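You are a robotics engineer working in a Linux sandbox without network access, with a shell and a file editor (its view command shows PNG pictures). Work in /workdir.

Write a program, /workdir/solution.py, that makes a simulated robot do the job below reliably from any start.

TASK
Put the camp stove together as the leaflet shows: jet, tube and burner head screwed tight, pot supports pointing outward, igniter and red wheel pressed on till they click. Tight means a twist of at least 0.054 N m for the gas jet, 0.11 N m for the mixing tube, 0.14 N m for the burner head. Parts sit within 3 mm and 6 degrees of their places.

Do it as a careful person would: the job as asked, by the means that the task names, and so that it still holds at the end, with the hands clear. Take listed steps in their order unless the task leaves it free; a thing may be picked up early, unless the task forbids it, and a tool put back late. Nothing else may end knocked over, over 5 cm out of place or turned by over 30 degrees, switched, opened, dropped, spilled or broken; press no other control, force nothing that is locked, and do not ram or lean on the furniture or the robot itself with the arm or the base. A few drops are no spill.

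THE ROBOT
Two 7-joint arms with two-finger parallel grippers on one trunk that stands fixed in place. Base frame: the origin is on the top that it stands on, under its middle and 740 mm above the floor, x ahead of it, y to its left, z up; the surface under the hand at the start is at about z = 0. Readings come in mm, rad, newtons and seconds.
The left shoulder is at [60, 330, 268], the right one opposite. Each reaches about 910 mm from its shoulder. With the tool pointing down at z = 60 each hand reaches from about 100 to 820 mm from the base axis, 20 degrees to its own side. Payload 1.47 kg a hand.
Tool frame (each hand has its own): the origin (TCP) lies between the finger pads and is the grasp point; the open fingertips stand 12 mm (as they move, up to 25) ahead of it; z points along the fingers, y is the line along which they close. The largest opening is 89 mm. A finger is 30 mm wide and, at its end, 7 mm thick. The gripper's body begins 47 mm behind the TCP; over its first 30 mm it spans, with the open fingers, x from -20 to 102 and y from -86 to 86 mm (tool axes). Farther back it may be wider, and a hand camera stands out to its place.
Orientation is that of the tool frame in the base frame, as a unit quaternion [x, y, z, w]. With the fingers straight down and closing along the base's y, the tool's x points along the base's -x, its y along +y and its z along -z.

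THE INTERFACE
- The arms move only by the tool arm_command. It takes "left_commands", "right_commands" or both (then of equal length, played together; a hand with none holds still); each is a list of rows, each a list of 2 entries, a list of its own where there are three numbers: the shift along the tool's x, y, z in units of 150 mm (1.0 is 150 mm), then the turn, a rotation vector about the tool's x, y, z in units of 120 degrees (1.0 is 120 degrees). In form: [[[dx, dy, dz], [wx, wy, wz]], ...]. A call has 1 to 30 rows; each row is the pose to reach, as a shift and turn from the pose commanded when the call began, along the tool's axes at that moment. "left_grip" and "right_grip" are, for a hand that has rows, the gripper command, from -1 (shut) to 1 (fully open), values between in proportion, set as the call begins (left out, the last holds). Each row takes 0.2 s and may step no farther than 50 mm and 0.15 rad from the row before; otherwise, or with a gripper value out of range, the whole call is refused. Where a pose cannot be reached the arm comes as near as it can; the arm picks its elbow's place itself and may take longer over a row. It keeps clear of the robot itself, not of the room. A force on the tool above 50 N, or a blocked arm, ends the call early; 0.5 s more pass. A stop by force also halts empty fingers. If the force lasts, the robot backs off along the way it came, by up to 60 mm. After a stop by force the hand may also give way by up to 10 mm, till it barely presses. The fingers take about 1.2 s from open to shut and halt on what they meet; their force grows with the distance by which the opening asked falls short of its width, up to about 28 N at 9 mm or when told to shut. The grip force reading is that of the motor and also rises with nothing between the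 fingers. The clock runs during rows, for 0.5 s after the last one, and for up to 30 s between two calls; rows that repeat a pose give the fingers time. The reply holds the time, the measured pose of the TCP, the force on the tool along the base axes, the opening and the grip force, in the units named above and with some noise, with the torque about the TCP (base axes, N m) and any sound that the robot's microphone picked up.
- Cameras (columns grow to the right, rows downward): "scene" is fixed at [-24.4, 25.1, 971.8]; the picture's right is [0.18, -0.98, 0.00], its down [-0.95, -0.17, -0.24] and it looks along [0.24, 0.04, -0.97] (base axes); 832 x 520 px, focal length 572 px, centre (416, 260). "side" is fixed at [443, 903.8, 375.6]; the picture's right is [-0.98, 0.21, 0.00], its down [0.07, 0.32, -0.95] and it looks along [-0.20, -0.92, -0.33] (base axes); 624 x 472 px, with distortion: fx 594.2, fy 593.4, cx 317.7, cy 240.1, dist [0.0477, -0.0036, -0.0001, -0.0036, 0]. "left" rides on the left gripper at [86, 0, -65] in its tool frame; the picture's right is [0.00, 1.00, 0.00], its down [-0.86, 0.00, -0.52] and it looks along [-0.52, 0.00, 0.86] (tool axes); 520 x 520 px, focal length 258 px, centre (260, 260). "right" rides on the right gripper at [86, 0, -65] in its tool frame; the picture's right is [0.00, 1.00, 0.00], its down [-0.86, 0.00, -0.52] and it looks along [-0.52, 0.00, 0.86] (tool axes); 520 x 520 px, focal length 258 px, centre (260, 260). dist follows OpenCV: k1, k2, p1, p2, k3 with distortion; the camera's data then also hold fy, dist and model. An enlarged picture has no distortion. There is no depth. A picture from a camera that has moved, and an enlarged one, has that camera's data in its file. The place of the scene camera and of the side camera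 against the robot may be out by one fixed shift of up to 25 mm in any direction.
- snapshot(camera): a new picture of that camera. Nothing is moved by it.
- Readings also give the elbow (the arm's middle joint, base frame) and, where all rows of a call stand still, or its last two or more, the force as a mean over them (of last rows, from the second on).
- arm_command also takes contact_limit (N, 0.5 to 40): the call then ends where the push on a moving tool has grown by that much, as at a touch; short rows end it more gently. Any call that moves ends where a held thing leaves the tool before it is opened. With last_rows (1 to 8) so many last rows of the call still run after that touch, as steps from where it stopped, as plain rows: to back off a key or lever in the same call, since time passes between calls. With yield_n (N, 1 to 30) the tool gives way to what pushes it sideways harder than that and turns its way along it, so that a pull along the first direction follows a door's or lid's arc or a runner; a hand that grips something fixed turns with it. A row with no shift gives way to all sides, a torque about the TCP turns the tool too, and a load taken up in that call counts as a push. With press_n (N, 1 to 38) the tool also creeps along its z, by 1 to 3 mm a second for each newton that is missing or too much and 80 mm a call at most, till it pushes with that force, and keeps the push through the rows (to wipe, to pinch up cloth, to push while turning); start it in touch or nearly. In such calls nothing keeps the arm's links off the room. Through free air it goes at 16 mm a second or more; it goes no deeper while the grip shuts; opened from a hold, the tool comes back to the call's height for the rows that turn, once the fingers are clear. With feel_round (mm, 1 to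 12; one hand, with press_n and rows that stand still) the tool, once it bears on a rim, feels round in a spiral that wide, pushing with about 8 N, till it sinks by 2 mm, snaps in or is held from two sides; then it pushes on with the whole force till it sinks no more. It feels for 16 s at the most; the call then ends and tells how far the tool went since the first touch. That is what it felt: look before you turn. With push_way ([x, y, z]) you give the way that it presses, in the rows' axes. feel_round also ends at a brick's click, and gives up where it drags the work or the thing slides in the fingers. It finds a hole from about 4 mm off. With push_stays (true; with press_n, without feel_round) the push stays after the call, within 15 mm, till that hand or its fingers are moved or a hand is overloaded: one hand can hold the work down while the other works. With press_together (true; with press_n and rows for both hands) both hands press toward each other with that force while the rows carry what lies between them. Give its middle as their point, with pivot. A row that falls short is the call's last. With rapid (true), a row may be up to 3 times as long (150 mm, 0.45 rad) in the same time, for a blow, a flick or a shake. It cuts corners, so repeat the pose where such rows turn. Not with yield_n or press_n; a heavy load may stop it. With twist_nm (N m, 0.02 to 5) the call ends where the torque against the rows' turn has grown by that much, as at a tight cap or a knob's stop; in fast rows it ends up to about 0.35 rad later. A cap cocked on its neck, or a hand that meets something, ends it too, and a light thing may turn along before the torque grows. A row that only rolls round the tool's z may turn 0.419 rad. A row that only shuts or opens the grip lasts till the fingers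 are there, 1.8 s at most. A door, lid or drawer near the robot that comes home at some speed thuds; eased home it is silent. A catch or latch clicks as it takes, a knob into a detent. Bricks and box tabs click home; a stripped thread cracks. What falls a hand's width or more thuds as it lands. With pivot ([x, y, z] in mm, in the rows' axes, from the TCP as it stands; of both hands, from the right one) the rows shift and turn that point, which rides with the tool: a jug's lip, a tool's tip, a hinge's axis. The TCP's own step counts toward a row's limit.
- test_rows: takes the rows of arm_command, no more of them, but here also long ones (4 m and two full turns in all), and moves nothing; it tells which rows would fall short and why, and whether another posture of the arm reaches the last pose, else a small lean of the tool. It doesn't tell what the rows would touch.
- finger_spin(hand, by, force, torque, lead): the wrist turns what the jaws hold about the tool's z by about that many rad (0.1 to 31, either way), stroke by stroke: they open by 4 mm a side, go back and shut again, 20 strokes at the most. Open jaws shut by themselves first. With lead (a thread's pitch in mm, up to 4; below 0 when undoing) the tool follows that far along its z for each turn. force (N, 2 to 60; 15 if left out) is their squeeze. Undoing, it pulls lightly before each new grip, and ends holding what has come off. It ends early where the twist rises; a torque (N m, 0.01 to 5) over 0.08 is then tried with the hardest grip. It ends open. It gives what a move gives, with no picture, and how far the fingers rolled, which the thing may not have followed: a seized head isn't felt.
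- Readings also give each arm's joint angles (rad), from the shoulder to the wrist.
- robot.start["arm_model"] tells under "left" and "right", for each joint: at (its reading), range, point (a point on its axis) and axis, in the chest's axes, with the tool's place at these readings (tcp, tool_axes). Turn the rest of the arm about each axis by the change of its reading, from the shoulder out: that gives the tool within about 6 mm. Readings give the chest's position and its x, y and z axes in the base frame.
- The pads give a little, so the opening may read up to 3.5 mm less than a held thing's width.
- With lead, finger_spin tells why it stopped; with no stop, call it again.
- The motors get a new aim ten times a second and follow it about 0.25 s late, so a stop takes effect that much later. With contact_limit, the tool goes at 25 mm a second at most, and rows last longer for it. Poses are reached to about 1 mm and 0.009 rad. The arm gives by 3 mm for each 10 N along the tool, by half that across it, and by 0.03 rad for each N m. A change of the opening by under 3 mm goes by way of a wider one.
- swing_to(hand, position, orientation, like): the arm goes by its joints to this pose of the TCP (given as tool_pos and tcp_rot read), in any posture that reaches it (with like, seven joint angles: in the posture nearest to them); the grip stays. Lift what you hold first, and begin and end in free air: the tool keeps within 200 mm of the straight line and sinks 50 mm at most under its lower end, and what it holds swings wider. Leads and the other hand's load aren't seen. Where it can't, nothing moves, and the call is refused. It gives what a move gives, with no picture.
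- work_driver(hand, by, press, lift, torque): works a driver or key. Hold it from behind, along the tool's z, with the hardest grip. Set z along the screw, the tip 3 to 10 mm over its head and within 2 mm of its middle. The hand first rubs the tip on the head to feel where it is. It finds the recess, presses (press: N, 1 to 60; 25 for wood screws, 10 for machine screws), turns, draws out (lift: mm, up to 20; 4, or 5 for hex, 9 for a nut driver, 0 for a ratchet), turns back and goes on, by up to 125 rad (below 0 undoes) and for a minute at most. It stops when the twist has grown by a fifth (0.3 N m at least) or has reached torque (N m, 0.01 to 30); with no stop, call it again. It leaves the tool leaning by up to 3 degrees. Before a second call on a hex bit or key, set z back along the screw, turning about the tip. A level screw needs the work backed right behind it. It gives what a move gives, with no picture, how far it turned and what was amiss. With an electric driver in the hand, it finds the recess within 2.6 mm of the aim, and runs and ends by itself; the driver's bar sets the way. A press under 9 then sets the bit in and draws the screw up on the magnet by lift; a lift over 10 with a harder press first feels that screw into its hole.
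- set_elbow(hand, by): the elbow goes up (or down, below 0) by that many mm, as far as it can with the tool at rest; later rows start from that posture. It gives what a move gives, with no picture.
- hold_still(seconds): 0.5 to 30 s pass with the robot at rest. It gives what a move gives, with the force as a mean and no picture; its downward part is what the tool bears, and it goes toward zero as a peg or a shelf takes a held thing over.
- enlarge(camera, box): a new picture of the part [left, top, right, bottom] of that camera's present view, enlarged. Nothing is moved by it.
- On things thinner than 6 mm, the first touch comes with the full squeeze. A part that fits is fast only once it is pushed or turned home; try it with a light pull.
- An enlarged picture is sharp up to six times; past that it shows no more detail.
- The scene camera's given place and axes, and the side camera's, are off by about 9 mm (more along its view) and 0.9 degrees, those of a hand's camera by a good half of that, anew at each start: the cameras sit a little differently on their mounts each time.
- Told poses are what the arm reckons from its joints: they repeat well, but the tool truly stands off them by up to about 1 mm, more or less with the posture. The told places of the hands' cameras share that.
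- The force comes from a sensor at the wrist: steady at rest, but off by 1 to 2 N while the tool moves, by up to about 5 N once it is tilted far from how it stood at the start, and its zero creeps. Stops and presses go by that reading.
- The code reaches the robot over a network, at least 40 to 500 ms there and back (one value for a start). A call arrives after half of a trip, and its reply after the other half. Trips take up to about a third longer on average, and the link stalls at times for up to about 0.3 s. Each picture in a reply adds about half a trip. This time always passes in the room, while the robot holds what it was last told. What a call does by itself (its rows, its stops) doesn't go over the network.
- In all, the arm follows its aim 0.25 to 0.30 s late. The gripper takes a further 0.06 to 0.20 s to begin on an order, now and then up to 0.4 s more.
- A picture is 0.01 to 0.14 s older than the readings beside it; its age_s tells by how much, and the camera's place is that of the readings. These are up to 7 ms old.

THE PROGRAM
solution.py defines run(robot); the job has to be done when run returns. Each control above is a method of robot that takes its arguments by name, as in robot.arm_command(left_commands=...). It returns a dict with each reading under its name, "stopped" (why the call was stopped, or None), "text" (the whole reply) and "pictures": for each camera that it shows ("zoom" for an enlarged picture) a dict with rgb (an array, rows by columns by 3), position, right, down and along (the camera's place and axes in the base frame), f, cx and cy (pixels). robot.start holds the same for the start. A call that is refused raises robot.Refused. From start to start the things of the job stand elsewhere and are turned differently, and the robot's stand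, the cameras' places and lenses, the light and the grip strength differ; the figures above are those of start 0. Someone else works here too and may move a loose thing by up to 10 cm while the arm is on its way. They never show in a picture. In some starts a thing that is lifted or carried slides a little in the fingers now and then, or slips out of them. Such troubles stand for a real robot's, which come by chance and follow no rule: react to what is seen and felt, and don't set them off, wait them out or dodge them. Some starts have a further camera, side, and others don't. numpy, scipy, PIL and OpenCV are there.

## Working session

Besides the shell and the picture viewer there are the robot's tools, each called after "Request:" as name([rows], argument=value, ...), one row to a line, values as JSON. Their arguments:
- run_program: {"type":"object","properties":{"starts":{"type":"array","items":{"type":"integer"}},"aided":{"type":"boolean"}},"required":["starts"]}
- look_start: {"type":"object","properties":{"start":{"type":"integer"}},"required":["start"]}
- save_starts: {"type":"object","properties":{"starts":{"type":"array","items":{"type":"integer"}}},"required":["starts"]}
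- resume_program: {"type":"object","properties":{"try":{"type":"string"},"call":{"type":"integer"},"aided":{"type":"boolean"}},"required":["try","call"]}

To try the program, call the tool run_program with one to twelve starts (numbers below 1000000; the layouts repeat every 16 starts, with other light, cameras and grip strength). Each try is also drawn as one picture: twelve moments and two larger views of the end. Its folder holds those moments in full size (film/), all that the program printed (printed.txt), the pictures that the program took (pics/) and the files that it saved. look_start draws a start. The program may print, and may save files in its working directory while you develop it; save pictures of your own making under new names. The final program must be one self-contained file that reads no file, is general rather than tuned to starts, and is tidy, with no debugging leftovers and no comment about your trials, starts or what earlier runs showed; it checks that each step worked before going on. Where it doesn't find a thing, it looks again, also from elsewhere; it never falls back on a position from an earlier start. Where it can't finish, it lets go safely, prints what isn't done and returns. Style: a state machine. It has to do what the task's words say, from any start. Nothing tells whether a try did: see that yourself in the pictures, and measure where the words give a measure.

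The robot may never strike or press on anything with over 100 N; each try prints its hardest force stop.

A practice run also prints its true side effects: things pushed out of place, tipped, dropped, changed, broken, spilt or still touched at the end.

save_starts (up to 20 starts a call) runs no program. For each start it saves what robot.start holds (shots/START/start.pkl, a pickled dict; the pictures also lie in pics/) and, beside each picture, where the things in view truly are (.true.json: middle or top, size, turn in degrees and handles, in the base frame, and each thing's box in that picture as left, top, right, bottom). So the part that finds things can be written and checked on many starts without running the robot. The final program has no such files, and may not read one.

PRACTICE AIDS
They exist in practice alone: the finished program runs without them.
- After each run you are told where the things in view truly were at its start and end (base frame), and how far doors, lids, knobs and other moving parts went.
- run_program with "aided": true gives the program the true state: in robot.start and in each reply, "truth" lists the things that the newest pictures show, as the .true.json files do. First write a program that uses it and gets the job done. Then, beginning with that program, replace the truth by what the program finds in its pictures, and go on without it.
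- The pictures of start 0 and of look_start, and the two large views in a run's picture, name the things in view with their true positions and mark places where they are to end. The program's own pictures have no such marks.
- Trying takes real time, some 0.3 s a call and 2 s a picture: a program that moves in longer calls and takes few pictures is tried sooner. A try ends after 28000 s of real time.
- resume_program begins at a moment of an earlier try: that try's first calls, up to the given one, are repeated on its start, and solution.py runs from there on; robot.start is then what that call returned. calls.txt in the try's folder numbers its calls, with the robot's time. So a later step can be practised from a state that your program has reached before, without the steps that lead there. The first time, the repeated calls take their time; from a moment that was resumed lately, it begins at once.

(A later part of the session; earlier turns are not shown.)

```bash
cd /workdir && ls runs/017_start0 | head -5 && sed -n 1,150p runs/017_start0/log.txt | cut -c1-230
```

```text
calls.txt
film
film.png
log.txt
ov_003_table.jpg
== SURVEY  effort=1
  1 t=2 l swing  p=[299.8 333.2 480.2] yaw=-89 tilt=0.2 F=[ 0.1 -0.1 -0.1] Tz=0.010 w=88.7 j7=-90 j3=0  
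  2 t=4 r swing  p=[ 300.1 -325.1  479.6] yaw=91 tilt=0.1 F=[ 0.  -0.1 -0.2] Tz=-0.020 w=88.7 j7=-90 j3=-0  
   [3] seen: stove base [201.6 105.8] ERR=[-21.7   6.2   1.2]; slotted rest [ 237.2 -124.9]; peg block [312.8 -27.3]; burner head [401.6 132.5] ERR=[-27.4   7.5  -0.5]; wind guard [458.6 378.1] ERR=[-27.4   2.1  -0.3]; valve wheel
   (cpu 3.9)
== CALIBRATE  effort=2
  4 t=13 l swing  p=[201.9 106.2 199.6] yaw=52 tilt=0.3 F=[-0.3  0.   0.2] Tz=0.000 w=88.7 j7=110 j3=1  
  5 t=14 l arm_c comma=1 p=[202.  106.3 199.7] yaw=52 tilt=0.3 F=[ 0.1 -0.1  0. ] Tz=0.000 w=88.7 j7=110 j3=1  
  7 t=16 l arm_c comma=2 p=[201.9 105.9 140.3] yaw=52 tilt=0.1 F=[ 0.4 -0.2  0.1] Tz=0.000 w=88.7 j7=109 j3=2  
  8 t=17 l arm_c comma=1 p=[201.9 106.2 140. ] yaw=52 tilt=0.0 F=[-0.3  0.1  0.1] Tz=0.000 w=88.7 j7=109 j3=2  
   [9] fit stove base q=0.89 p=[224.3  99.8   6.9] yaw=20.0 tilt=0.5 moved=[ 4.6 11.4 29.1] ERR=[0.6 0.8 8.2]
  10 t=19 l arm_c comma=5 p=[201.6 105.8 139.6] yaw=-58 tilt=0.1 F=[ 0.4 -0.2  0.1] Tz=0.000 w=88.7 j7=13 j3=-22  
  11 t=20 l arm_c comma=1 p=[201.5 106.  139.4] yaw=-57 tilt=0.1 F=[ 0.   0.  -0.1] Tz=0.000 w=88.7 j7=14 j3=-22  
   [12] fit stove base q=0.90 p=[225.6  97.6   7.2] yaw=20.0 tilt=0.3 moved=[ 5.2 -6.3 30. ] ERR=[ 1.8 -1.1  8.5]
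  13 t=23 l arm_c comma=5 p=[201.3 105.8 139.6] yaw=-168 tilt=0.3 F=[ 0.   0.  -0.2] Tz=0.000 w=88.7 j7=-81 j3=-44  
  14 t=24 l arm_c comma=1 p=[201.1 105.8 139.7] yaw=-168 tilt=0.3 F=[-0.1  0.  -0.1] Tz=0.000 w=88.7 j7=-81 j3=-44  
   [15] fit stove base q=0.82 p=[222.6  96.9   6.6] yaw=19.9 tilt=0.4 moved=[-11.6  -0.9  27.9] ERR=[-0.9 -1.9  7.8]
   (cpu 3.8)
== NEXT  effort=3
   (cpu 0.0)
== CALIBRATE  effort=4
  16 t=26 l arm_c comma=1 p=[201.  106.4 180.1] yaw=-168 tilt=0.3 F=[ 0.5 -0.1  0.4] Tz=0.000 w=88.7 j7=-82 j3=-39  
  17 t=29 l swing  p=[299.9 332.2 479.7] yaw=-89 tilt=0.3 F=[0.1 0.  0. ] Tz=0.010 w=88.7 j7=-90 j3=0  
  18 t=31 r swing  p=[223.3  98.2 200.2] yaw=179 tilt=0.2 F=[0.1 0.1 0.2] Tz=-0.030 w=88.7 j7=-110 j3=6  
  19 t=32 r arm_c comma=1 p=[223.7  98.  200.3] yaw=179 tilt=0.1 F=[ 0.2  0.  -0.1] Tz=-0.020 w=88.7 j7=-110 j3=6  
  21 t=34 r arm_c comma=2 p=[223.6  98.1 140.1] yaw=179 tilt=0.1 F=[ 0.4  0.1 -0.1] Tz=-0.030 w=88.7 j7=-109 j3=6  
  22 t=34 r arm_c comma=1 p=[223.6  97.9 140.2] yaw=179 tilt=0.1 F=[0.1 0.1 0. ] Tz=-0.020 w=88.7 j7=-109 j3=6  
   [23] fit stove base q=0.88 p=[223.1 102.5   1.3] yaw=20.6 tilt=0.4 moved=[-9.7 -0.4 23.4] ERR=[-0.7  3.9  2.6]
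  24 t=38 r arm_c comma=5 p=[224.4  98.1 140.1] yaw=69 tilt=0.2 F=[0.  0.2 0. ] Tz=-0.010 w=88.7 j7=1 j3=5  
  25 t=38 r arm_c comma=1 p=[224.3  98.1 140.2] yaw=69 tilt=0.2 F=[0.3 0.2 0.2] Tz=-0.010 w=88.7 j7=0 j3=5  
   [26] fit stove base q=0.90 p=[228.2  97.4   1.4] yaw=20.5 tilt=0.3 moved=[ 8.1  3.1 23.7] ERR=[ 4.5 -1.2  2.7]
  27 t=41 r arm_c comma=5 p=[224.6  98.1 140. ] yaw=-41 tilt=0.3 F=[ 0.3  0.4 -0.1] Tz=-0.010 w=88.7 j7=110 j3=3  
  28 t=42 r arm_c comma=1 p=[224.6  98.2 140. ] yaw=-41 tilt=0.3 F=[0.  0.2 0.1] Tz=-0.010 w=88.7 j7=110 j3=3  
   [29] fit stove base q=0.89 p=[221.3  94.6   1.5] yaw=20.6 tilt=0.6 moved=[  4.9 -14.5  23.5] ERR=[-2.2 -4.1  2.7]
   (cpu 4.4)
== NEXT  effort=5
   (cpu 0.0)
== APPROACH  effort=6
   pick gas jet left cost=44.3 p=[193.5 386.4  31. ] r=145 roll=-20 lean=24
  30 t=44 r arm_c comma=1 p=[223.6  97.8 179.8] yaw=-41 tilt=0.3 F=[-0.2  0.2 -0.2] Tz=-0.030 w=88.7 j7=110 j3=3  
  31 t=49 r swing  p=[ 299.4 -325.2  479.9] yaw=91 tilt=0.1 F=[ 0.2  0.4 -0.3] Tz=-0.020 w=88.7 j7=-90 j3=-0  
  32 t=52 l swing  p=[207.5 386.8 199.5] yaw=3 tilt=23.9 F=[-0.1 -0.2  0. ] Tz=0.050 w=88.7 j7=-13 j3=5  
  33 t=52 l arm_c comma=1 grip=1.0 p=[207.8 386.8 200. ] yaw=3 tilt=23.8 F=[-0.3 -0.2 -0.2] Tz=0.050 w=88.7 j7=-13 j3=5  
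  34 t=53 l arm_c comma=1 p=[207.8 386.8 199.9] yaw=3 tilt=23.8 F=[-0.4 -0.3 -0.3] Tz=0.040 w=88.7 j7=-13 j3=5  
   [35] seen: valve wheel [252.  265.7] ERR=[-1.  -1.3 -0.2]; mixing tube [250.  376.5] ERR=[ 0.  -0.5 -0.5]; gas jet [187.8 387.4] ERR=[ 0.8 -0.6 -0. ] | missing: []
   (cpu 0.3)
== AIM gas jet effort=7
   pick gas jet left cost=38.3 p=[192.4 388.4  31. ] r=145 roll=-12 lean=24
  36 t=55 l arm_c comma=2 p=[206.4 391.1 200.1] yaw=12 tilt=23.8 F=[-0.4 -0.5 -0.4] Tz=0.030 w=88.7 j7=-9 j3=4  
  37 t=56 l arm_c comma=4 grip=-0.37 p=[206.1 391.3  63. ] yaw=12 tilt=24.2 F=[-0.5 -0.3  0.2] Tz=0.040 w=28.1 j7=-6 j3=4  
  38 t=57 l arm_c comma=1 p=[206.2 391.3  63. ] yaw=12 tilt=24.1 F=[-0.4 -0.3 -0.3] Tz=0.040 w=28.1 j7=-6 j3=4  
   [39] fit gas jet q=0.99 p=[187.3 388.    0. ] yaw=93.7 tilt=0.0 moved=[-0.5  0.6  0. ] ERR=[ 0.3  0.  -0. ]
   pick gas jet left cost=34.7 p=[192.  388.3  31. ] r=144 roll=160 lean=24
   (cpu 0.4)
== AIM gas jet effort=8
   pick gas jet left cost=34.7 p=[192.  388.3  31. ] r=144 roll=160 lean=24
  40 t=59 l arm_c comma=3 p=[205.9 391.3 179.2] yaw=12 tilt=23.8 F=[-0.3 -0.3 -0.3] Tz=0.030 w=28.1 j7=-8 j3=3  
  41 t=63 l swing  p=[206.5 389.3 179.5] yaw=-176 tilt=24.0 F=[-0.3 -0.4 -0.3] Tz=0.030 w=28.1 j7=167 j3=5  
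  42 t=64 l arm_c comma=3 grip=-0.37 p=[205.6 389.4  63. ] yaw=-176 tilt=24.3 F=[ 0.  -0.4 -0.1] Tz=0.040 w=28.1 j7=169 j3=7  
  43 t=65 l arm_c comma=1 p=[205.6 389.2  62.7] yaw=-176 tilt=24.1 F=[-0.4 -0.6 -0.1] Tz=0.030 w=28.1 j7=169 j3=7  
   [44] fit gas jet q=0.95 p=[187.3 388.1   0. ] yaw=93.5 tilt=0.0 moved=[0.  0.1 0. ] ERR=[ 0.3  0.1 -0. ]
   pick gas jet left cost=31.7 p=[192.  388.4  31. ] r=144 roll=160 lean=24
   (cpu 0.4)
== GRASP gas jet effort=9
  45 t=67 l arm_c comma=1 p=[199.3 388.5  48.6] yaw=-176 tilt=24.1 F=[-0.5 -0.6 -0.3] Tz=0.030 w=28.1 j7=170 j3=8  
  46 t=68 l arm_c comma=2 conta=8 p=[192.3 388.2  31.3] yaw=-176 tilt=24.1 F=[-0.4 -0.5 -0.2] Tz=0.030 w=28.1 j7=170 j3=8  
  47 t=70 l arm_c comma=1 grip=-1.0 p=[192.2 388.2  31.2] yaw=-176 tilt=24.1 F=[-0.6 -0.7 -0.1] Tz=0.020 w=14.0 j7=170 j3=8  
  48 t=71 l arm_c comma=5 p=[192.6 388.   61. ] yaw=-176 tilt=24.1 F=[-0.5 -0.7 -0.7] Tz=0.020 w=14.0 j7=169 j3=7  
  49 t=72 l arm_c comma=1 p=[192.5 388.   60.8] yaw=-176 tilt=24.1 F=[-0.1 -0.5 -0.5] Tz=0.030 w=14.0 j7=169 j3=7  
   [50] fit gas jet q=0.94 p=[187.7 387.6  30. ] yaw=93.6 tilt=0.3 moved=[-0.  -0.1  0.2] ERR=[-0.2  0.7  0. ]
   (cpu 0.1)
== CARRY gas jet effort=10
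  51 t=74 l arm_c comma=3 p=[191.7 388.1 185.2] yaw=-176 tilt=24.1 F=[ 0.2 -0.5 -0.3] Tz=0.030 w=14.0 j7=166 j3=5  
  52 t=76 l swing  p=[223.3  93.  185.7] yaw=96 tilt=24.0 F=[ 0.2 -0.2 -0.3] Tz=0.050 w=14.0 j7=160 j3=8  
  53 t=77 l arm_c comma=3 p=[224.1  93.9  82.9] yaw=96 tilt=24.2 F=[ 0.2 -0.4 -0.1] Tz=0.060 w=14.0 j7=165 j3=10  
  54 t=78 l arm_c comma=1 p=[224.1  93.9  82.8] yaw=96 tilt=24.0 F=[ 0.1 -0.4 -0.2] Tz=0.050 w=14.0 j7=165 j3=10  
   [55] fit gas jet q=0.86 p=[223.8  98.6  52.2] yaw=5.6 tilt=0.3 moved=[-0.  -0.1  0. ] ERR=[-0.2  0.6  0.2]
  56 t=79 l arm_c comma=1 p=[224.1  93.8  82.8] yaw=96 tilt=24.0 F=[ 0.2 -0.3 -0.2] Tz=0.060 w=14.0 j7=165 j3=10  
   [57] fit stove base q=0.84 p=[224.   98.1  -0. ] yaw=20.0 tilt=0.1 moved=[ 0.2 -0.2 -0. ] ERR=[ 0.4 -0.7  1.2]
   (cpu 0.6)
== LOWER gas jet effort=11
  58 t=80 l arm_c comma=1 p=[224.3  93.1  68.1] yaw=95 tilt=24.0 F=[ 0.1 -0.3 -0.1] Tz=0.060 w=14.0 j7=165 j3=10  
  59 t=82 l arm_c comma=8 conta=4 p=[224.2  93.5  60.7] yaw=95 tilt=24.2 F=[ 0.1 -0.1  0.6] Tz=0.070 w=14.0 j7=166 j3=10 stopped in row 7 (left hand): the force on the tool changed by as much as was asked; the c 
  60 t=84 l arm_c comma=1 grip=-0.51 p=[224.2  93.5  60.6] yaw=95 tilt=24.2 F=[ 0.4 -0.3 -0.1] Tz=0.080 w=22.3 j7=166 j3=10  
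   (cpu 0.0)
== SCREW gas jet effort=12
  61 t=85 l arm_c comma=4 conta=8 p=[224.3  97.9  59.2] yaw=95 tilt=0.2 F=[ 0.1 -0.2 -0.3] Tz=0.000 w=22.3 j7=148 j3=4  
  62 t=86 l arm_c comma=1 p=[224.3  97.8  59.2] yaw=95 tilt=0.2 F=[ 0.1 -0.2 -0.2] Tz=0.000 w=22.3 j7=148 j3=4  
  63 t=87 l arm_c comma=1 grip=-1.0 p=[224.2  97.8  59.1] yaw=96 tilt=0.3 F=[-0.5 -0.3  0. ] Tz=0.000 w=14.0 j7=149 j3=4  
  64 t=91 l arm_c comma=14 press=3 twist=0.09 p=[224.5  97.9  57.9] yaw=145 tilt=0.0 F=[-0.9  1.   3.6] Tz=0.020 w=14.0 j7=-143 j3=-43  
  65 t=92 l arm_c comma=1 grip=-0.51 p=[224.2  97.7  57.6] yaw=145 tilt=0.0 F=[ 0.   0.1 -0.3] Tz=0.010 w=22.3 j7=-142 j3=-43  
  66 t=93 l arm_c comma=1 conta=8 p=[224.2  97.7  57.6] yaw=145 tilt=0.0 F=[-0.2  0.  -0.3] Tz=0.010 w=22.3 j7=-142 j3=-43  
  67 t=96 l arm_c comma=13 p=[223.9  98.4  57. ] yaw=84 tilt=0.3 F=[-0.3  0.1  0. ] Tz=0.000 w=22.3 j7=134 j3=13  
  68 t=98 l arm_c comma=1 grip=-1.0 p=[224.   98.2  57.1] yaw=84 tilt=0.2 F=[ 0.7 -0.7 -0.3] Tz=0.010 w=14.0 j7=134 j3=13  
  69 t=101 l arm_c comma=13 press=3 twist=0.09 p=[223.6  98.   56. ] yaw=145 tilt=0.2 F=[-0.3  1.4  3.6] Tz=0.020 w=14.0 j7=-148 j3=-33  
  70 t=103 l arm_c comma=1 grip=-0.51 p=[224.   98.1  54.9] yaw=146 tilt=0.2 F=[ 0.1  0.1 -0.2] Tz=0.010 w=22.3 j7=-147 j3=-33  
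  71 t=103 l arm_c comma=1 conta=8 p=[223.8  97.8  56.2] yaw=146 tilt=0.2 F=[-0.1 -0.4 -0.3] Tz=0.010 w=22.3 j7=-147 j3=-33  
  72 t=107 l arm_c comma=13 p=[223.5  98.2  56.6] yaw=85 tilt=0.3 F=[ 0.  -0.2 -0.3] Tz=0.000 w=22.3 j7=131 j3=23  
  73 t=108 l arm_c comma=2 p=[224.6  98.5  56.4] yaw=85 tilt=0.2 F=[ 0.  -0.2 -0.1] Tz=0.000 w=22.3 j7=130 j3=23  
  74 t=109 l arm_c comma=2 p=[223.5  97.4  56.2] yaw=85 tilt=0.2 F=[-0.3 -0.1 -0.2] Tz=0.000 w=22.3 j7=131 j3=23  
  75 t=110 l arm_c comma=1 grip=-1.0 p=[223.6  97.3  56.2] yaw=85 tilt=0.2 F=[ 0.  -0.4  0.1] Tz=0.000 w=14.0 j7=131 j3=23  
  76 t=114 l arm_c comma=13 press=3 twist=0.09 p=[224.4  97.6  55.1] yaw=145 tilt=0.3 F=[-0.6  1.1  3.3] Tz=0.010 w=14.0 j7=-151 j3=-25  
  77 t=115 l arm_c comma=1 grip=-0.51 p=[224.3  97.6  53.9] yaw=145 tilt=0.2 F=[-0.1 -0.3 -0.2] Tz=0.010 w=22.3 j7=-151 j3=-25  
  78 t=116 l arm_c comma=1 conta=8 p=[223.   98.2  55.2] yaw=145 tilt=0.2 F=[ 0.1 -0.2 -0.4] Tz=0.000 w=22.3 j7=-150 j3=-24  
  79 t=120 l arm_c comma=13 p=[223.4  98.2  55.5] yaw=85 tilt=0.3 F=[ 0.2 -0.2 -0.1] Tz=0.000 w=22.3 j7=129 j3=29  
  80 t=120 l arm_c comma=2 p=[224.4  98.5  55.3] yaw=85 tilt=0.2 F=[ 0.  -0.2 -0.3] Tz=0.000 w=22.3 j7=128 j3=29  
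  81 t=122 l arm_c comma=2 p=[223.5  97.4  55.2] yaw=85 tilt=0.2 F=[ 0.  -0.2  0.1] Tz=0.010 w=22.3 j7=129 j3=29  
  82 t=123 l arm_c comma=1 grip=-1.0 p=[223.6  97.4  55.1] yaw=85 tilt=0.3 F=[ 0.3 -0.3  0. ] Tz=0.010 w=14.0 j7=129 j3=29  
  83 t=124 l arm_c comma=1 press=3 twist=0.09 p=[223.3  97.4  55. ] yaw=65 tilt=0.1 F=[-0.5  1.3  3.1] Tz=0.020 w=14.0 j7=110 j3=25  
  84 t=130 l arm_c comma=30 press=7 twist=0.07 p=[223.5  98.5  54.2] yaw=-76 tilt=0.2 F=[-0.1  0.3  0.2] Tz=-0.070 w=14.0 j7=-23 j3=3 stopped in row 26 (left hand): the torque grew by the amount asked; the commanded pose is  
  85 t=131 l arm_c comma=5 press=8 p=[223.6  98.5  54.2] yaw=-81 tilt=0.3 F=[-2.3  3.2  9. ] Tz=0.080 w=14.0 j7=-28 j3=2  
  86 t=133 l arm_c comma=5 press=8 p=[223.7  98.3  54.1] yaw=-87 tilt=0.6 F=[-2.4  2.   8.6] Tz=0.250 w=14.0 j7=-33 j3=1  
PRINT gas jet: 0.24 N m after 3.01 turns
  87 t=134 l arm_c comma=1 grip=-0.51 p=[223.7  98.3  54. ] yaw=-87 tilt=0.6 F=[-0.1  0.  -0.1] Tz=0.010 w=22.3 j7=-33 j3=1  
   (cpu 0.1)
== CHECK gas jet effort=13
  88 t=136 l arm_c comma=2 p=[223.5  98.4  87. ] yaw=-87 tilt=0.2 F=[ 0.1 -0.1 -0.3] Tz=0.010 w=22.3 j7=-33 j3=1  
  89 t=136 l arm_c comma=1 p=[223.5  98.4  86.7] yaw=-87 tilt=0.5 F=[ 0.  -0.3 -0.1] Tz=0.010 w=22.3 j7=-33 j3=1  
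   [90] fit stove base q=0.90 p=[223.8  97.6   0.4] yaw=19.8 tilt=0.0 moved=[-0.2 -0.5  0.4] ERR=[ 0.2 -0.2  1.6]
  91 t=138 l arm_c comma=1 p=[223.4  98.5  86.7] yaw=-87 tilt=0.5 F=[-0.2 -0.5 -0.1] Tz=0.000 w=22.3 j7=-33 j3=1  
   [92] fit gas jet q=0.95 p=[223.7  97.2  27. ] yaw=65.1 tilt=0.1 moved=[-0.1 -0.4  0.6] ERR=[-0.3 -0.8  1. ]
PRINT gas jet: 0.6 mm high, 0.4 mm aside, 0.1 degrees
   (cpu 0.7)
== NEXT gas jet effort=1
   (cpu 0.0)
== APPROACH gas jet effort=2
   pick mixing tube left cost=18.7 p=[249.6 375.   45.5] r=195 roll=-118 lean=10
  93 t=140 l arm_c comma=3 p=[223.   98.9 177.6] yaw=-87 tilt=0.2 F=[ 0.2 -0.3 -0.1] Tz=0.000 w=22.3 j7=-34 j3=2  
  94 t=142 l swing  p=[251.7 384.9 199.5] yaw=-105 tilt=10.1 F=[ 0.  -0.2  0.2] Tz=0.000 w=22.3 j7=-127 j3=-7  
  95 t=144 l arm_c comma=1 grip=1.0 p=[251.9 384.8 199.5] yaw=-105 tilt=10.1 F=[ 0.  -0.2  0.1] Tz=0.000 w=88.4 j7=-126 j3=-7  
  96 t=145 l arm_c comma=1 p=[251.9 384.8 199.5] yaw=-105 tilt=10.1 F=[-0.2 -0.2  0.1] Tz=0.000 w=88.4 j7=-126 j3=-7  
   [97] seen: valve wheel [252.5 267.3] ERR=[-0.5  0.3 -0.2]; mixing tube [250.1 377.6] ERR=[ 0.1  0.6 -0.5] | missing: []
   (cpu 0.5)
== AIM mixing tube effort=3
   pick mixing tube left cost=17.7 p=[249.6 376.   45.5] r=195 roll=-119 lean=10
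  98 t=147 l arm_c comma=3 grip=-0.03 p=[252.3 385.8 103.2] yaw=-105 tilt=10.1 F=[-0.5 -0.6 -0.6] Tz=0.010 w=43.2 j7=-129 j3=-10  
  99 t=148 l arm_c comma=1 p=[252.4 385.7 103.4] yaw=-105 tilt=10.0 F=[ 0.  -0.4  0. ] Tz=-0.010 w=43.2 j7=-129 j3=-10  
   [100] fit mixing tube q=0.83 p=[249.9 377.3   0. ] yaw=0.0 tilt=0.0 moved=[-0.2 -0.3  0. ] ERR=[-0.1  0.3 -0.5]
   pick mixing tube left cost=17.7 p=[249.5 375.7  45.5] r=195 roll=-119 lean=10
   (cpu 0.8)
== GRASP mixing tube effort=4
  101 t=149 l arm_c comma=1 p=[250.9 382.6  87.7] yaw=-105 tilt=10.1 F=[-0.5 -0.2  0.1] Tz=0.010 w=43.2 j7=-129 j3=-10  
  102 t=152 l arm_c comma=5 conta=8 p=[249.3 376.3  45.8] yaw=-105 tilt=10.1 F=[-0.2 -0.4  0.1] Tz=0.000 w=43.2 j7=-131 j3=-10  
  103 t=153 l arm_c comma=2 p=[249.6 375.3  45.5] yaw=-105 tilt=10.0 F=[-0.2 -0.3  0. ] Tz=0.000 w=43.2 j7=-131 j3=-10  
  104 t=154 l arm_c comma=1 grip=-1.0 p=[249.6 375.4  45.6] yaw=-105 tilt=10.0 F=[-0.4 -0.2  0.5] Tz=0.000 w=28.8 j7=-131 j3=-10  
  105 t=156 l arm_c comma=6 p=[249.8 374.8  75.5] yaw=-105 tilt=10.0 F=[-0.1 -0.2 -0.3] Tz=0.000 w=28.8 j7=-129 j3=-9  
  106 t=157 l arm_c comma=1 p=[249.4 374.6  75.1] yaw=-105 tilt=10.0 F=[ 0.1 -0.1 -0.5] Tz=-0.010 w=28.8 j7=-129 j3=-9  
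   [107] fit mixing tube q=0.93 p=[250.2 376.6  29.3] yaw=-0.0 tilt=0.3 moved=[-0.2  0.1 -0.6] ERR=[ 0.1 -0.4 -0.2]
   (cpu 0.1)
== CARRY mixing tube effort=5
```

```bash
cd /workdir && cat > dev/lg.sh <<'EOF'
#!/bin/bash
# lg.sh run from to : log lines between two call numbers, without the rest-before-look rows
awk -v a=$2 -v b=$3 '{ if ($1 ~ /^[0-9]+$/) n=$1; if (n>=a && n<=b) print }' /workdir/runs/$1/log.txt | grep -v '(cpu' | grep -v 'arm_c comma=1 p=' | sed -e 's/arm_c comma=/n/' -e 's/stopped in row/STOP/' -e 's/(left hand): //; s/(right hand): //' -e 's/the force on the tool changed.*/touch/; s/the torque grew by.*/twist/' -e 's/  */ /g' -e 's/\[ /[/g' | cut -c1-${4:-190}
EOF
chmod +x dev/lg.sh; dev/lg.sh 017_start0 312 455
```

```text
 313 t=454 r n2 p=[174. 79.3 172.9] yaw=19 tilt=0.3 F=[0.2 0.2 -0.1] Tz=-0.010 w=25.2 j7=53 j3=29 
PRINT approach: the arm fell short
== RECOVER pot support effort=3
 314 t=455 r n1 grip=-0.25 p=[173.9 79.3 173.2] yaw=19 tilt=0.4 F=[0. 0.2 0.2] Tz=-0.010 w=33.1 j7=53 j3=29 
 315 t=456 r n2 p=[173.9 79.8 200.4] yaw=19 tilt=0.3 F=[-0.2 0. 0.4] Tz=-0.030 w=33.1 j7=52 j3=28 
== NEXT pot support effort=4
== APPROACH pot support effort=5
 pick pot support right cost=9.7 p=[285.5 -133.9 107.4] r=299 roll=54 lean=2
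 316 t=459 r swing p=[285.9 -135.4 200.1] yaw=95 tilt=1.9 F=[-0.4 0.3 0.4] Tz=-0.020 w=33.1 j7=-56 j3=-1 
 317 t=461 r n1 grip=1.0 p=[286. -135.2 200.1] yaw=95 tilt=1.8 F=[-0.1 0.2 0.6] Tz=-0.020 w=88.7 j7=-56 j3=-1 
 [319] seen: slotted rest [262.6 -138. ] ERR=[0.6 -0. -0.2]; peg block [339.2 -37.6] ERR=[-0.8 0.4 -0.5] | missing: []
== AIM pot support effort=6
 pick pot support right cost=7.8 p=[286.4 -134.6 107.4] r=299 roll=54 lean=2
 320 t=463 r n2 grip=-0.48 p=[286.6 -135.7 146.6] yaw=95 tilt=1.8 F=[-0.3 0.4 0.7] Tz=-0.030 w=34.0 j7=-56 j3=-1 
 [322] fit slotted rest q=0.95 p=[262.1 -138. 0. ] yaw=-84.9 tilt=0.0 moved=[-0.5 0.1 0. ] ERR=[0.1 0. -0.2]
 [324] fit pot support q=0.83 p=[285. -126. 10.] yaw=-84.9 tilt=2.1 moved=[-0.1 0.4 -0. ] ERR=[0.1 -0.1 -1.1]
 pick pot support right cost=7.8 p=[285.9 -134.5 107.3] r=299 roll=54 lean=2
== GRASP pot support effort=7
 326 t=468 r n3 conta=8 p=[286. -134.6 107.2] yaw=95 tilt=2.0 F=[-0.3 0.4 0.5] Tz=-0.020 w=23.6 j7=-56 j3=-1 
 327 t=470 r n1 grip=-1.0 p=[286. -134.6 107.2] yaw=95 tilt=2.0 F=[-0.2 0.5 0.5] Tz=-0.030 w=3.2 j7=-56 j3=-1 
 328 t=471 r n6 p=[285.8 -134.8 137.8] yaw=95 tilt=2.0 F=[0. 0.2 0. ] Tz=-0.010 w=3.2 j7=-56 j3=-1 
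 [330] fit pot support q=0.75 p=[285.3 -127.2 39.9] yaw=-84.8 tilt=1.8 moved=[0.3 -1. -0.7] ERR=[0.1 -1. -1.1]
== CARRY pot support effort=8
 331 t=474 r n3 p=[285.4 -134.6 252. ] yaw=95 tilt=2.0 F=[-0.1 0.3 -0.2] Tz=-0.010 w=3.2 j7=-56 j3=-1 
 332 t=476 r swing p=[195.6 43.5 252.9] yaw=64 tilt=0.6 F=[-0.1 0.3 0. ] Tz=-0.020 w=3.2 j7=5 j3=2 
 [335] fit pot support q=0.85 p=[197.2 48.3 110.2] yaw=-114.0 tilt=0.6 moved=[-0. 0.4 0.1] ERR=[0.7 -0.6 -1.6]
 [337] fit stove base q=0.93 p=[221.9 96.9 0.1] yaw=18.9 tilt=0.0 moved=[0.3 -0.2 0.1] ERR=[-0.7 -0.2 1.4]
== LOWER pot support effort=9
 339 t=484 r n8 conta=6 p=[195.4 42.9 137.9] yaw=62 tilt=0.5 F=[0. 0.6 0.3] Tz=-0.010 w=3.2 j7=7 j3=3 
 [341] fit stove base q=0.85 p=[221.6 96.8 0.2] yaw=18.9 tilt=0.0 moved=[-0.3 -0.1 0.2] ERR=[-1. -0.2 1.4]
 343 t=487 r n2 p=[194.7 42.9 133.5] yaw=62 tilt=0.5 F=[-0.1 0.3 -0.1] Tz=-0.010 w=3.2 j7=7 j3=3 
 344 t=491 r n14 conta=4 p=[195.1 42.5 109. ] yaw=62 tilt=0.5 F=[-0.1 0.1 0.8] Tz=-0.010 w=3.2 j7=7 j3=4 STOP 14 touch
 345 t=492 r n1 grip=-0.75 p=[194.2 42.2 109.1] yaw=62 tilt=0.5 F=[-0.1 0.5 0. ] Tz=-0.020 w=10.8 j7=7 j3=4 
== CHECK pot support effort=10
 346 t=494 r n3 p=[194.7 42.7 150.3] yaw=62 tilt=0.5 F=[-0.3 0.7 0. ] Tz=-0.010 w=10.8 j7=7 j3=4 
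 347 t=495 r n1 grip=1.0 p=[194.6 42. 150. ] yaw=62 tilt=0.5 F=[-0.2 0.4 -0.1] Tz=-0.020 w=88.4 j7=7 j3=4 
 [349] fit stove base q=0.85 p=[221.7 96.9 0.2] yaw=18.9 tilt=0.1 moved=[0.2 0.1 0.2] ERR=[-0.8 -0.1 1.5]
 [351] fit pot support q=0.98 p=[197.7 48. 12. ] yaw=-117.7 tilt=0.3 moved=[0.2 0.4 -0.2] ERR=[0.1 -0.4 -0.7]
PRINT pot support: -0.2 mm high, 0.5 mm aside, 0.2 degrees
== NEXT pot support effort=1
== APPROACH pot support effort=2
 pick pot support right cost=7.9 p=[333.7 -130.3 107.4] r=339 roll=59 lean=2
 353 t=501 r swing p=[333.6 -131.7 199.6] yaw=95 tilt=1.9 F=[-0.3 0.4 0. ] Tz=-0.020 w=88.4 j7=-61 j3=-1 
 354 t=502 r n1 grip=1.0 p=[333.6 -131.2 199.7] yaw=95 tilt=1.9 F=[-0.4 0.5 0.4] Tz=-0.020 w=88.4 j7=-61 j3=-1 
 [356] seen: slotted rest [262.1 -138.2] ERR=[0.1 -0.2 -0.2]; peg block [339.2 -37.9] ERR=[-0.8 0.1 -0.5] | missing: []
== AIM pot support effort=3
 pick pot support right cost=6.7 p=[333.7 -130.7 107.4] r=339 roll=59 lean=2
 357 t=505 r n2 grip=-0.48 p=[334.1 -132.2 146.7] yaw=95 tilt=2.1 F=[-0.2 0.8 0.4] Tz=-0.020 w=22.9 j7=-61 j3=-1 
 [359] fit slotted rest q=0.94 p=[262.1 -138. 0. ] yaw=-85.0 tilt=0.0 moved=[0.1 0.2 0. ] ERR=[0.1 -0. -0.2]
 [361] fit pot support q=0.84 p=[333. -122.2 10. ] yaw=-85.0 tilt=1.9 moved=[-0. 0.1 -0. ] ERR=[0. -0.2 -1.1]
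 pick pot support right cost=6.7 p=[333.8 -130.5 107.3] r=339 roll=59 lean=2
== GRASP pot support effort=4
 363 t=510 r n3 conta=8 p=[333.8 -130.8 107.3] yaw=95 tilt=2.1 F=[-0.2 0.4 0.2] Tz=-0.020 w=22.9 j7=-62 j3=-1 
 364 t=511 r n1 grip=-1.0 p=[333.7 -130.9 106.9] yaw=95 tilt=2.0 F=[-0.4 0. 0.3] Tz=-0.010 w=3.2 j7=-62 j3=-1 
 365 t=513 r n5 p=[333.7 -130.5 137.4] yaw=95 tilt=2.0 F=[0.1 0.3 -0.4] Tz=-0.030 w=3.2 j7=-61 j3=-1 
 [367] fit pot support q=0.73 p=[332.7 -121. 40.7] yaw=-85.3 tilt=2.3 moved=[-0.1 0.8 0.2] ERR=[-0.3 0.7 -0.4]
== CARRY pot support effort=5
 368 t=515 r n3 p=[334.1 -130.4 251.4] yaw=95 tilt=2.0 F=[0. 0.2 -0.1] Tz=-0.030 w=2.9 j7=-61 j3=-0 
 369 t=517 r swing p=[275.7 70.9 251.6] yaw=154 tilt=0.3 F=[0. 0.3 -0.2] Tz=-0.020 w=3.2 j7=-92 j3=2 
 [372] fit pot support q=0.78 p=[273.3 71.2 121.9] yaw=-25.5 tilt=0.9 moved=[2.4 -1.8 1.5] ERR=[2.5 -1. 1. ]
 [374] fit stove base q=0.91 p=[221.4 96.2 0.1] yaw=18.9 tilt=0.1 moved=[-0.3 -0.7 0.1] ERR=[-1.1 -0.8 1.4]
== LOWER pot support effort=6
 376 t=525 r n9 conta=6 p=[273.7 70.1 135. ] yaw=154 tilt=0.3 F=[0.1 0.6 0. ] Tz=-0.020 w=3.2 j7=-91 j3=3 
 [378] fit stove base q=0.85 p=[221.7 96.4 0.1] yaw=18.9 tilt=0.0 moved=[0.3 0.2 0.1] ERR=[-0.9 -0.6 1.3]
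 380 t=531 r n14 conta=4 p=[274.4 70.9 109.2] yaw=154 tilt=0.8 F=[0.6 0.2 0.8] Tz=-0.020 w=3.2 j7=-90 j3=3 STOP 14 touch
 381 t=532 r n1 grip=-0.75 p=[274.2 70.8 109. ] yaw=154 tilt=0.5 F=[-0.3 0.3 0.5] Tz=-0.020 w=10.8 j7=-91 j3=3 
== CHECK pot support effort=7
 382 t=533 r n3 p=[273.2 70.2 150.2] yaw=154 tilt=0.6 F=[0.1 0.5 0.3] Tz=-0.020 w=10.8 j7=-91 j3=4 
 383 t=535 r n1 grip=1.0 p=[273.3 70.3 150. ] yaw=154 tilt=0.5 F=[0.2 0.4 0.4] Tz=-0.020 w=88.7 j7=-91 j3=4 
 [385] fit stove base q=0.86 p=[221.7 96.6 0.4] yaw=18.8 tilt=0.0 moved=[0. 0.2 0.4] ERR=[-0.8 -0.5 1.6]
 [387] fit pot support q=0.70 p=[272.4 72. 14.1] yaw=-26.0 tilt=0.6 moved=[1.4 -0.3 1.8] ERR=[-1.2 0.4 1.4]
PRINT pot support: 1.8 mm high, 1.4 mm aside, 0.5 degrees
== NEXT pot support effort=1
== APPROACH pot support effort=2
 pick pot support right cost=12.7 p=[238.1 -138.8 107.4] r=261 roll=-132 lean=2
 389 t=544 r swing p=[238.3 -140.4 199.8] yaw=-85 tilt=1.9 F=[0. 0.3 0.6] Tz=-0.020 w=88.7 j7=131 j3=-1 
 390 t=544 r n1 grip=1.0 p=[238.3 -140.2 199.8] yaw=-85 tilt=1.9 F=[0.1 0.2 0.5] Tz=-0.020 w=88.7 j7=131 j3=-1 
 [392] seen: slotted rest [265.8 -137.8] ERR=[3.8 0.2 -0.2]; peg block [339.9 -37.2] ERR=[-0.1 0.8 -0.5] | missing: []
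== AIM pot support effort=3
 pick pot support right cost=10.1 p=[241.8 -138.5 107.4] r=264 roll=-132 lean=2
 394 t=548 r n2 grip=-0.48 p=[242.4 -140.3 147.5] yaw=-85 tilt=2.0 F=[-0.4 0.3 0.3] Tz=-0.020 w=22.9 j7=129 j3=-1 
 [396] fit slotted rest q=0.83 p=[262.3 -138.2 0. ] yaw=-85.0 tilt=0.0 moved=[-3.5 -0.4 0. ] ERR=[0.3 -0.2 -0.2]
 [398] fit pot support q=0.93 p=[237.4 -130. 10.1] yaw=-85.0 tilt=2.0 moved=[-0.1 0.8 0.1] ERR=[0.5 -0. -1. ]
 pick pot support right cost=10.1 p=[238.3 -138.4 107.5] r=262 roll=-132 lean=2
== GRASP pot support effort=4
 400 t=553 r n3 conta=8 p=[238. -138.9 107.8] yaw=-85 tilt=2.0 F=[-0.4 0.6 0.5] Tz=-0.020 w=22.9 j7=129 j3=0 
 401 t=554 r n2 p=[238.9 -137.8 107.7] yaw=-85 tilt=2.0 F=[-0.4 0.2 0.5] Tz=-0.030 w=22.9 j7=129 j3=1 
 402 t=555 r n2 p=[238. -138.1 107.8] yaw=-85 tilt=2.0 F=[-0.1 0.6 0.1] Tz=-0.020 w=22.9 j7=129 j3=1 
 403 t=557 r n1 grip=-1.0 p=[238. -139. 107.7] yaw=-85 tilt=2.0 F=[0.2 0.5 0.3] Tz=-0.020 w=2.9 j7=129 j3=1 
 404 t=558 r n6 p=[238.3 -138.7 137.5] yaw=-85 tilt=2.0 F=[0. 0.2 -0.2] Tz=-0.020 w=2.9 j7=130 j3=-1 
 [406] fit pot support q=0.90 p=[237.1 -128.9 39.5] yaw=-85.1 tilt=2.3 moved=[-0.3 0.8 -0.4] ERR=[0.3 0.8 -1.6]
== CARRY pot support effort=5
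 407 t=561 r n3 p=[238. -138.3 252.7] yaw=-85 tilt=2.0 F=[-0.2 0.6 -0.5] Tz=-0.020 w=2.9 j7=131 j3=-0 
 408 t=564 r swing p=[248.5 151.2 252.7] yaw=64 tilt=0.4 F=[-0.2 0. 0. ] Tz=-0.020 w=2.9 j7=5 j3=5 
 [411] fit pot support q=0.87 p=[245.9 145.6 123. ] yaw=63.4 tilt=0.1 moved=[-0.2 -0.4 0.3] ERR=[-0.9 -0.8 -1.7]
 [413] fit stove base q=0.89 p=[222.1 96.5 0.2] yaw=18.9 tilt=0.0 moved=[0.4 -0.1 0.2] ERR=[-0.4 -0.6 1.4]
== LOWER pot support effort=6
 415 t=572 r n9 conta=6 p=[249.4 150.9 137.9] yaw=64 tilt=0.4 F=[-0.1 0.4 0. ] Tz=-0.030 w=2.9 j7=5 j3=3 
 [417] fit stove base q=0.93 p=[222.1 96.7 -0.2] yaw=18.8 tilt=0.1 moved=[-0. 0.2 -0.2] ERR=[-0.5 -0.4 1.1]
 419 t=578 r n14 conta=4 p=[249.1 150.9 109.7] yaw=64 tilt=0.2 F=[-0.5 -0.6 0.8] Tz=-0.020 w=2.9 j7=5 j3=3 STOP 14 touch
 420 t=580 r n1 grip=-0.75 p=[249.2 151.1 109.7] yaw=64 tilt=0.2 F=[-0.2 0.4 0.4] Tz=-0.020 w=10.8 j7=5 j3=3 
== CHECK pot support effort=7
 421 t=580 r n2 p=[249.1 150.7 149.9] yaw=64 tilt=0.4 F=[-0.4 0.5 0.2] Tz=-0.030 w=10.8 j7=5 j3=3 
 422 t=582 r n1 grip=1.0 p=[249.3 150.7 149.7] yaw=64 tilt=0.2 F=[-0.3 0.3 0.2] Tz=-0.030 w=88.4 j7=5 j3=3 
 [424] fit stove base q=0.91 p=[222.2 96.8 -0. ] yaw=18.8 tilt=0.1 moved=[0.1 0.2 -0. ] ERR=[-0.4 -0.3 1.2]
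 [426] fit pot support q=0.76 p=[246.8 146.9 32.4] yaw=64.4 tilt=0.3 moved=[0.3 0.7 20.3] ERR=[1.8 -0.4 19.7]
PRINT pot support: 20.3 mm high, 0.8 mm aside, 0.3 degrees
== AIM pot support effort=8
 pick pot support left cost=13.0 p=[248.6 151.7 130. ] r=260 roll=-72 lean=0
 428 t=589 r swing p=[299.8 -325.3 480. ] yaw=91 tilt=0.3 F=[0. 0.5 -0.2] Tz=-0.010 w=88.4 j7=-90 j3=-0 
 429 t=591 l swing p=[248.7 151.4 180.2] yaw=-115 tilt=0.0 F=[-0.6 -0.4 0.8] Tz=0.020 w=88.7 j7=-72 j3=0 
 430 t=592 l n1 grip=-0.48 p=[248.4 151.6 169.2] yaw=-116 tilt=0.2 F=[-0.5 -0.1 0.5] Tz=0.010 w=22.9 j7=-72 j3=0 
 [432] fit stove base q=0.86 p=[222. 97.3 -0.1] yaw=18.2 tilt=0.1 moved=[-0.2 0.5 -0.1] ERR=[-0.5 0.1 1.2]
 [434] fit pot support q=0.50 p=[245.5 147.7 32.2] yaw=65.0 tilt=0.8 moved=[-1.7 0.5 -0. ] ERR=[0.2 0.8 19.5]
== APPROACH pot support effort=9
 pick pot support left cost=10.3 p=[250.9 155.9 129.5] r=258 roll=-74 lean=10
 436 t=597 l n2 grip=1.0 p=[253.8 162.3 200. ] yaw=-116 tilt=10.0 F=[-0.7 -0.3 0.8] Tz=0.020 w=88.7 j7=-81 j3=-9 
 [438] seen: stove base [222.3 97.3] ERR=[-0.2 0. 1.2] | missing: []
== AIM pot support effort=10
 pick pot support left cost=10.1 p=[251.3 155.9 129.5] r=259 roll=-74 lean=10
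 439 t=600 l n1 grip=-0.48 p=[254. 162.4 168.5] yaw=-116 tilt=10.2 F=[-0.9 -0.3 0.7] Tz=0.030 w=22.9 j7=-82 j3=-10 
 [441] fit stove base q=0.93 p=[222.1 97.1 0. ] yaw=18.3 tilt=0.0 moved=[-0.2 -0.2 0. ] ERR=[-0.4 -0.2 1.3]
 [443] fit pot support q=0.59 p=[247.6 144.4 32.4] yaw=65.4 tilt=0.7 moved=[0.4 -2.5 0. ] ERR=[2. -2.7 19.7]
 pick pot support left cost=10.2 p=[250.4 153.3 129.6] r=260 roll=-72 lean=10
== GRASP pot support effort=11
 445 t=605 l n3 conta=8 p=[250.6 153.6 129.6] yaw=-115 tilt=9.9 F=[-0.5 -0.5 0.8] Tz=0.020 w=22.9 j7=-81 j3=-9 
 446 t=607 l n1 grip=-1.0 p=[250.5 153.6 129.3] yaw=-115 tilt=10.0 F=[-0.5 -0.4 0.5] Tz=0.030 w=2.0 j7=-81 j3=-9 
 447 t=608 l n5 p=[250.1 153.2 159.6] yaw=-115 tilt=9.9 F=[-1. -0.4 0.2] Tz=0.030 w=2.0 j7=-80 j3=-8 
 [449] fit pot support q=0.48 p=[244.9 141.2 61.9] yaw=65.1 tilt=0.8 moved=[-2.1 -3. -0.8] ERR=[-2.4 -3.6 18.1]
PRINT grasp: the pot support has left the fingers
== RECOVER pot support effort=12
 451 t=612 l n1 grip=-0.75 p=[250.4 153.2 160. ] yaw=-115 tilt=9.9 F=[-0.8 -0.5 0.3] Tz=0.020 w=10.8 j7=-80 j3=-8 
 452 t=613 l n2 p=[250.3 153.1 200.1] yaw=-115 tilt=9.9 F=[-0.9 -0.6 0.7] Tz=0.010 w=10.8 j7=-78 j3=-8 
 453 t=615 l n1 grip=1.0 p=[250.1 153.1 199.8] yaw=-115 tilt=9.9 F=[-0.7 -0.5 0.4] Tz=0.020 w=88.7 j7=-78 j3=-8 
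Traceback (most recent call last):
 File "solution.py", line 1663, in run
 job.run()
 ~~~~~~~^^
 File "solution.py", line 1143, in run
 state = getattr(self, state.name.lower())() if self.effort <= STATES_PER_STEP else State.GIVE_UP
 ~~~~~~~~~~~~~~~~~~~~~~~~~~~~~~~~~^^
 File "solution.py", line 1619, in g
 return f(self)
 File "solution.py", line 1562, in recover
 self.look_around(self.last_seen, 200)
 ~~~~~~~~~~~~~~~~^^^^^^^^^^^^^^^^^^^^^
 File "solution.py", line 1187, in look_around
 return self.table.update(self.arm.look(point, 2.4 * radius), (point, radius))
 ~~~~~~~~~~~~~~~~~^^^^^^^^^^^^^^^^^^^^^^^^^^^^^^^^^^^^^^^^^^^^^^^^^^^^^
 File "solution.py", line 1648, in _upd
 seen = _update(self, view, area, only_missing)
 File "solution.py", line 858, in update
 if self.update_thing(thing, view, area):
 ~~~~~~~~~~~~~~~~~^^^^^^^^^^^^^^^^^^^
 File "solution.py", line 871, in update_thing
 best = max(sightings(view, thing.kind, area), key=merit, default=None)
 ~~~~~~~~~^^^^^^^^^^^^^^^^^^^^^^^^
 File "solution.py", line 537, in sightings
 for score, place in colour_peaks(view, kind, area):
 ~~~~~~~~~~~~^^^^^^^^^^^^^^^^^^
 File "solution.py", line 511, in colour_peaks
 inner, outer, height = kind.patch
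 ^^^^^^^^^^^^^^^^^^^^
ValueError: not enough values to unpack (expected 3, got 0)
```

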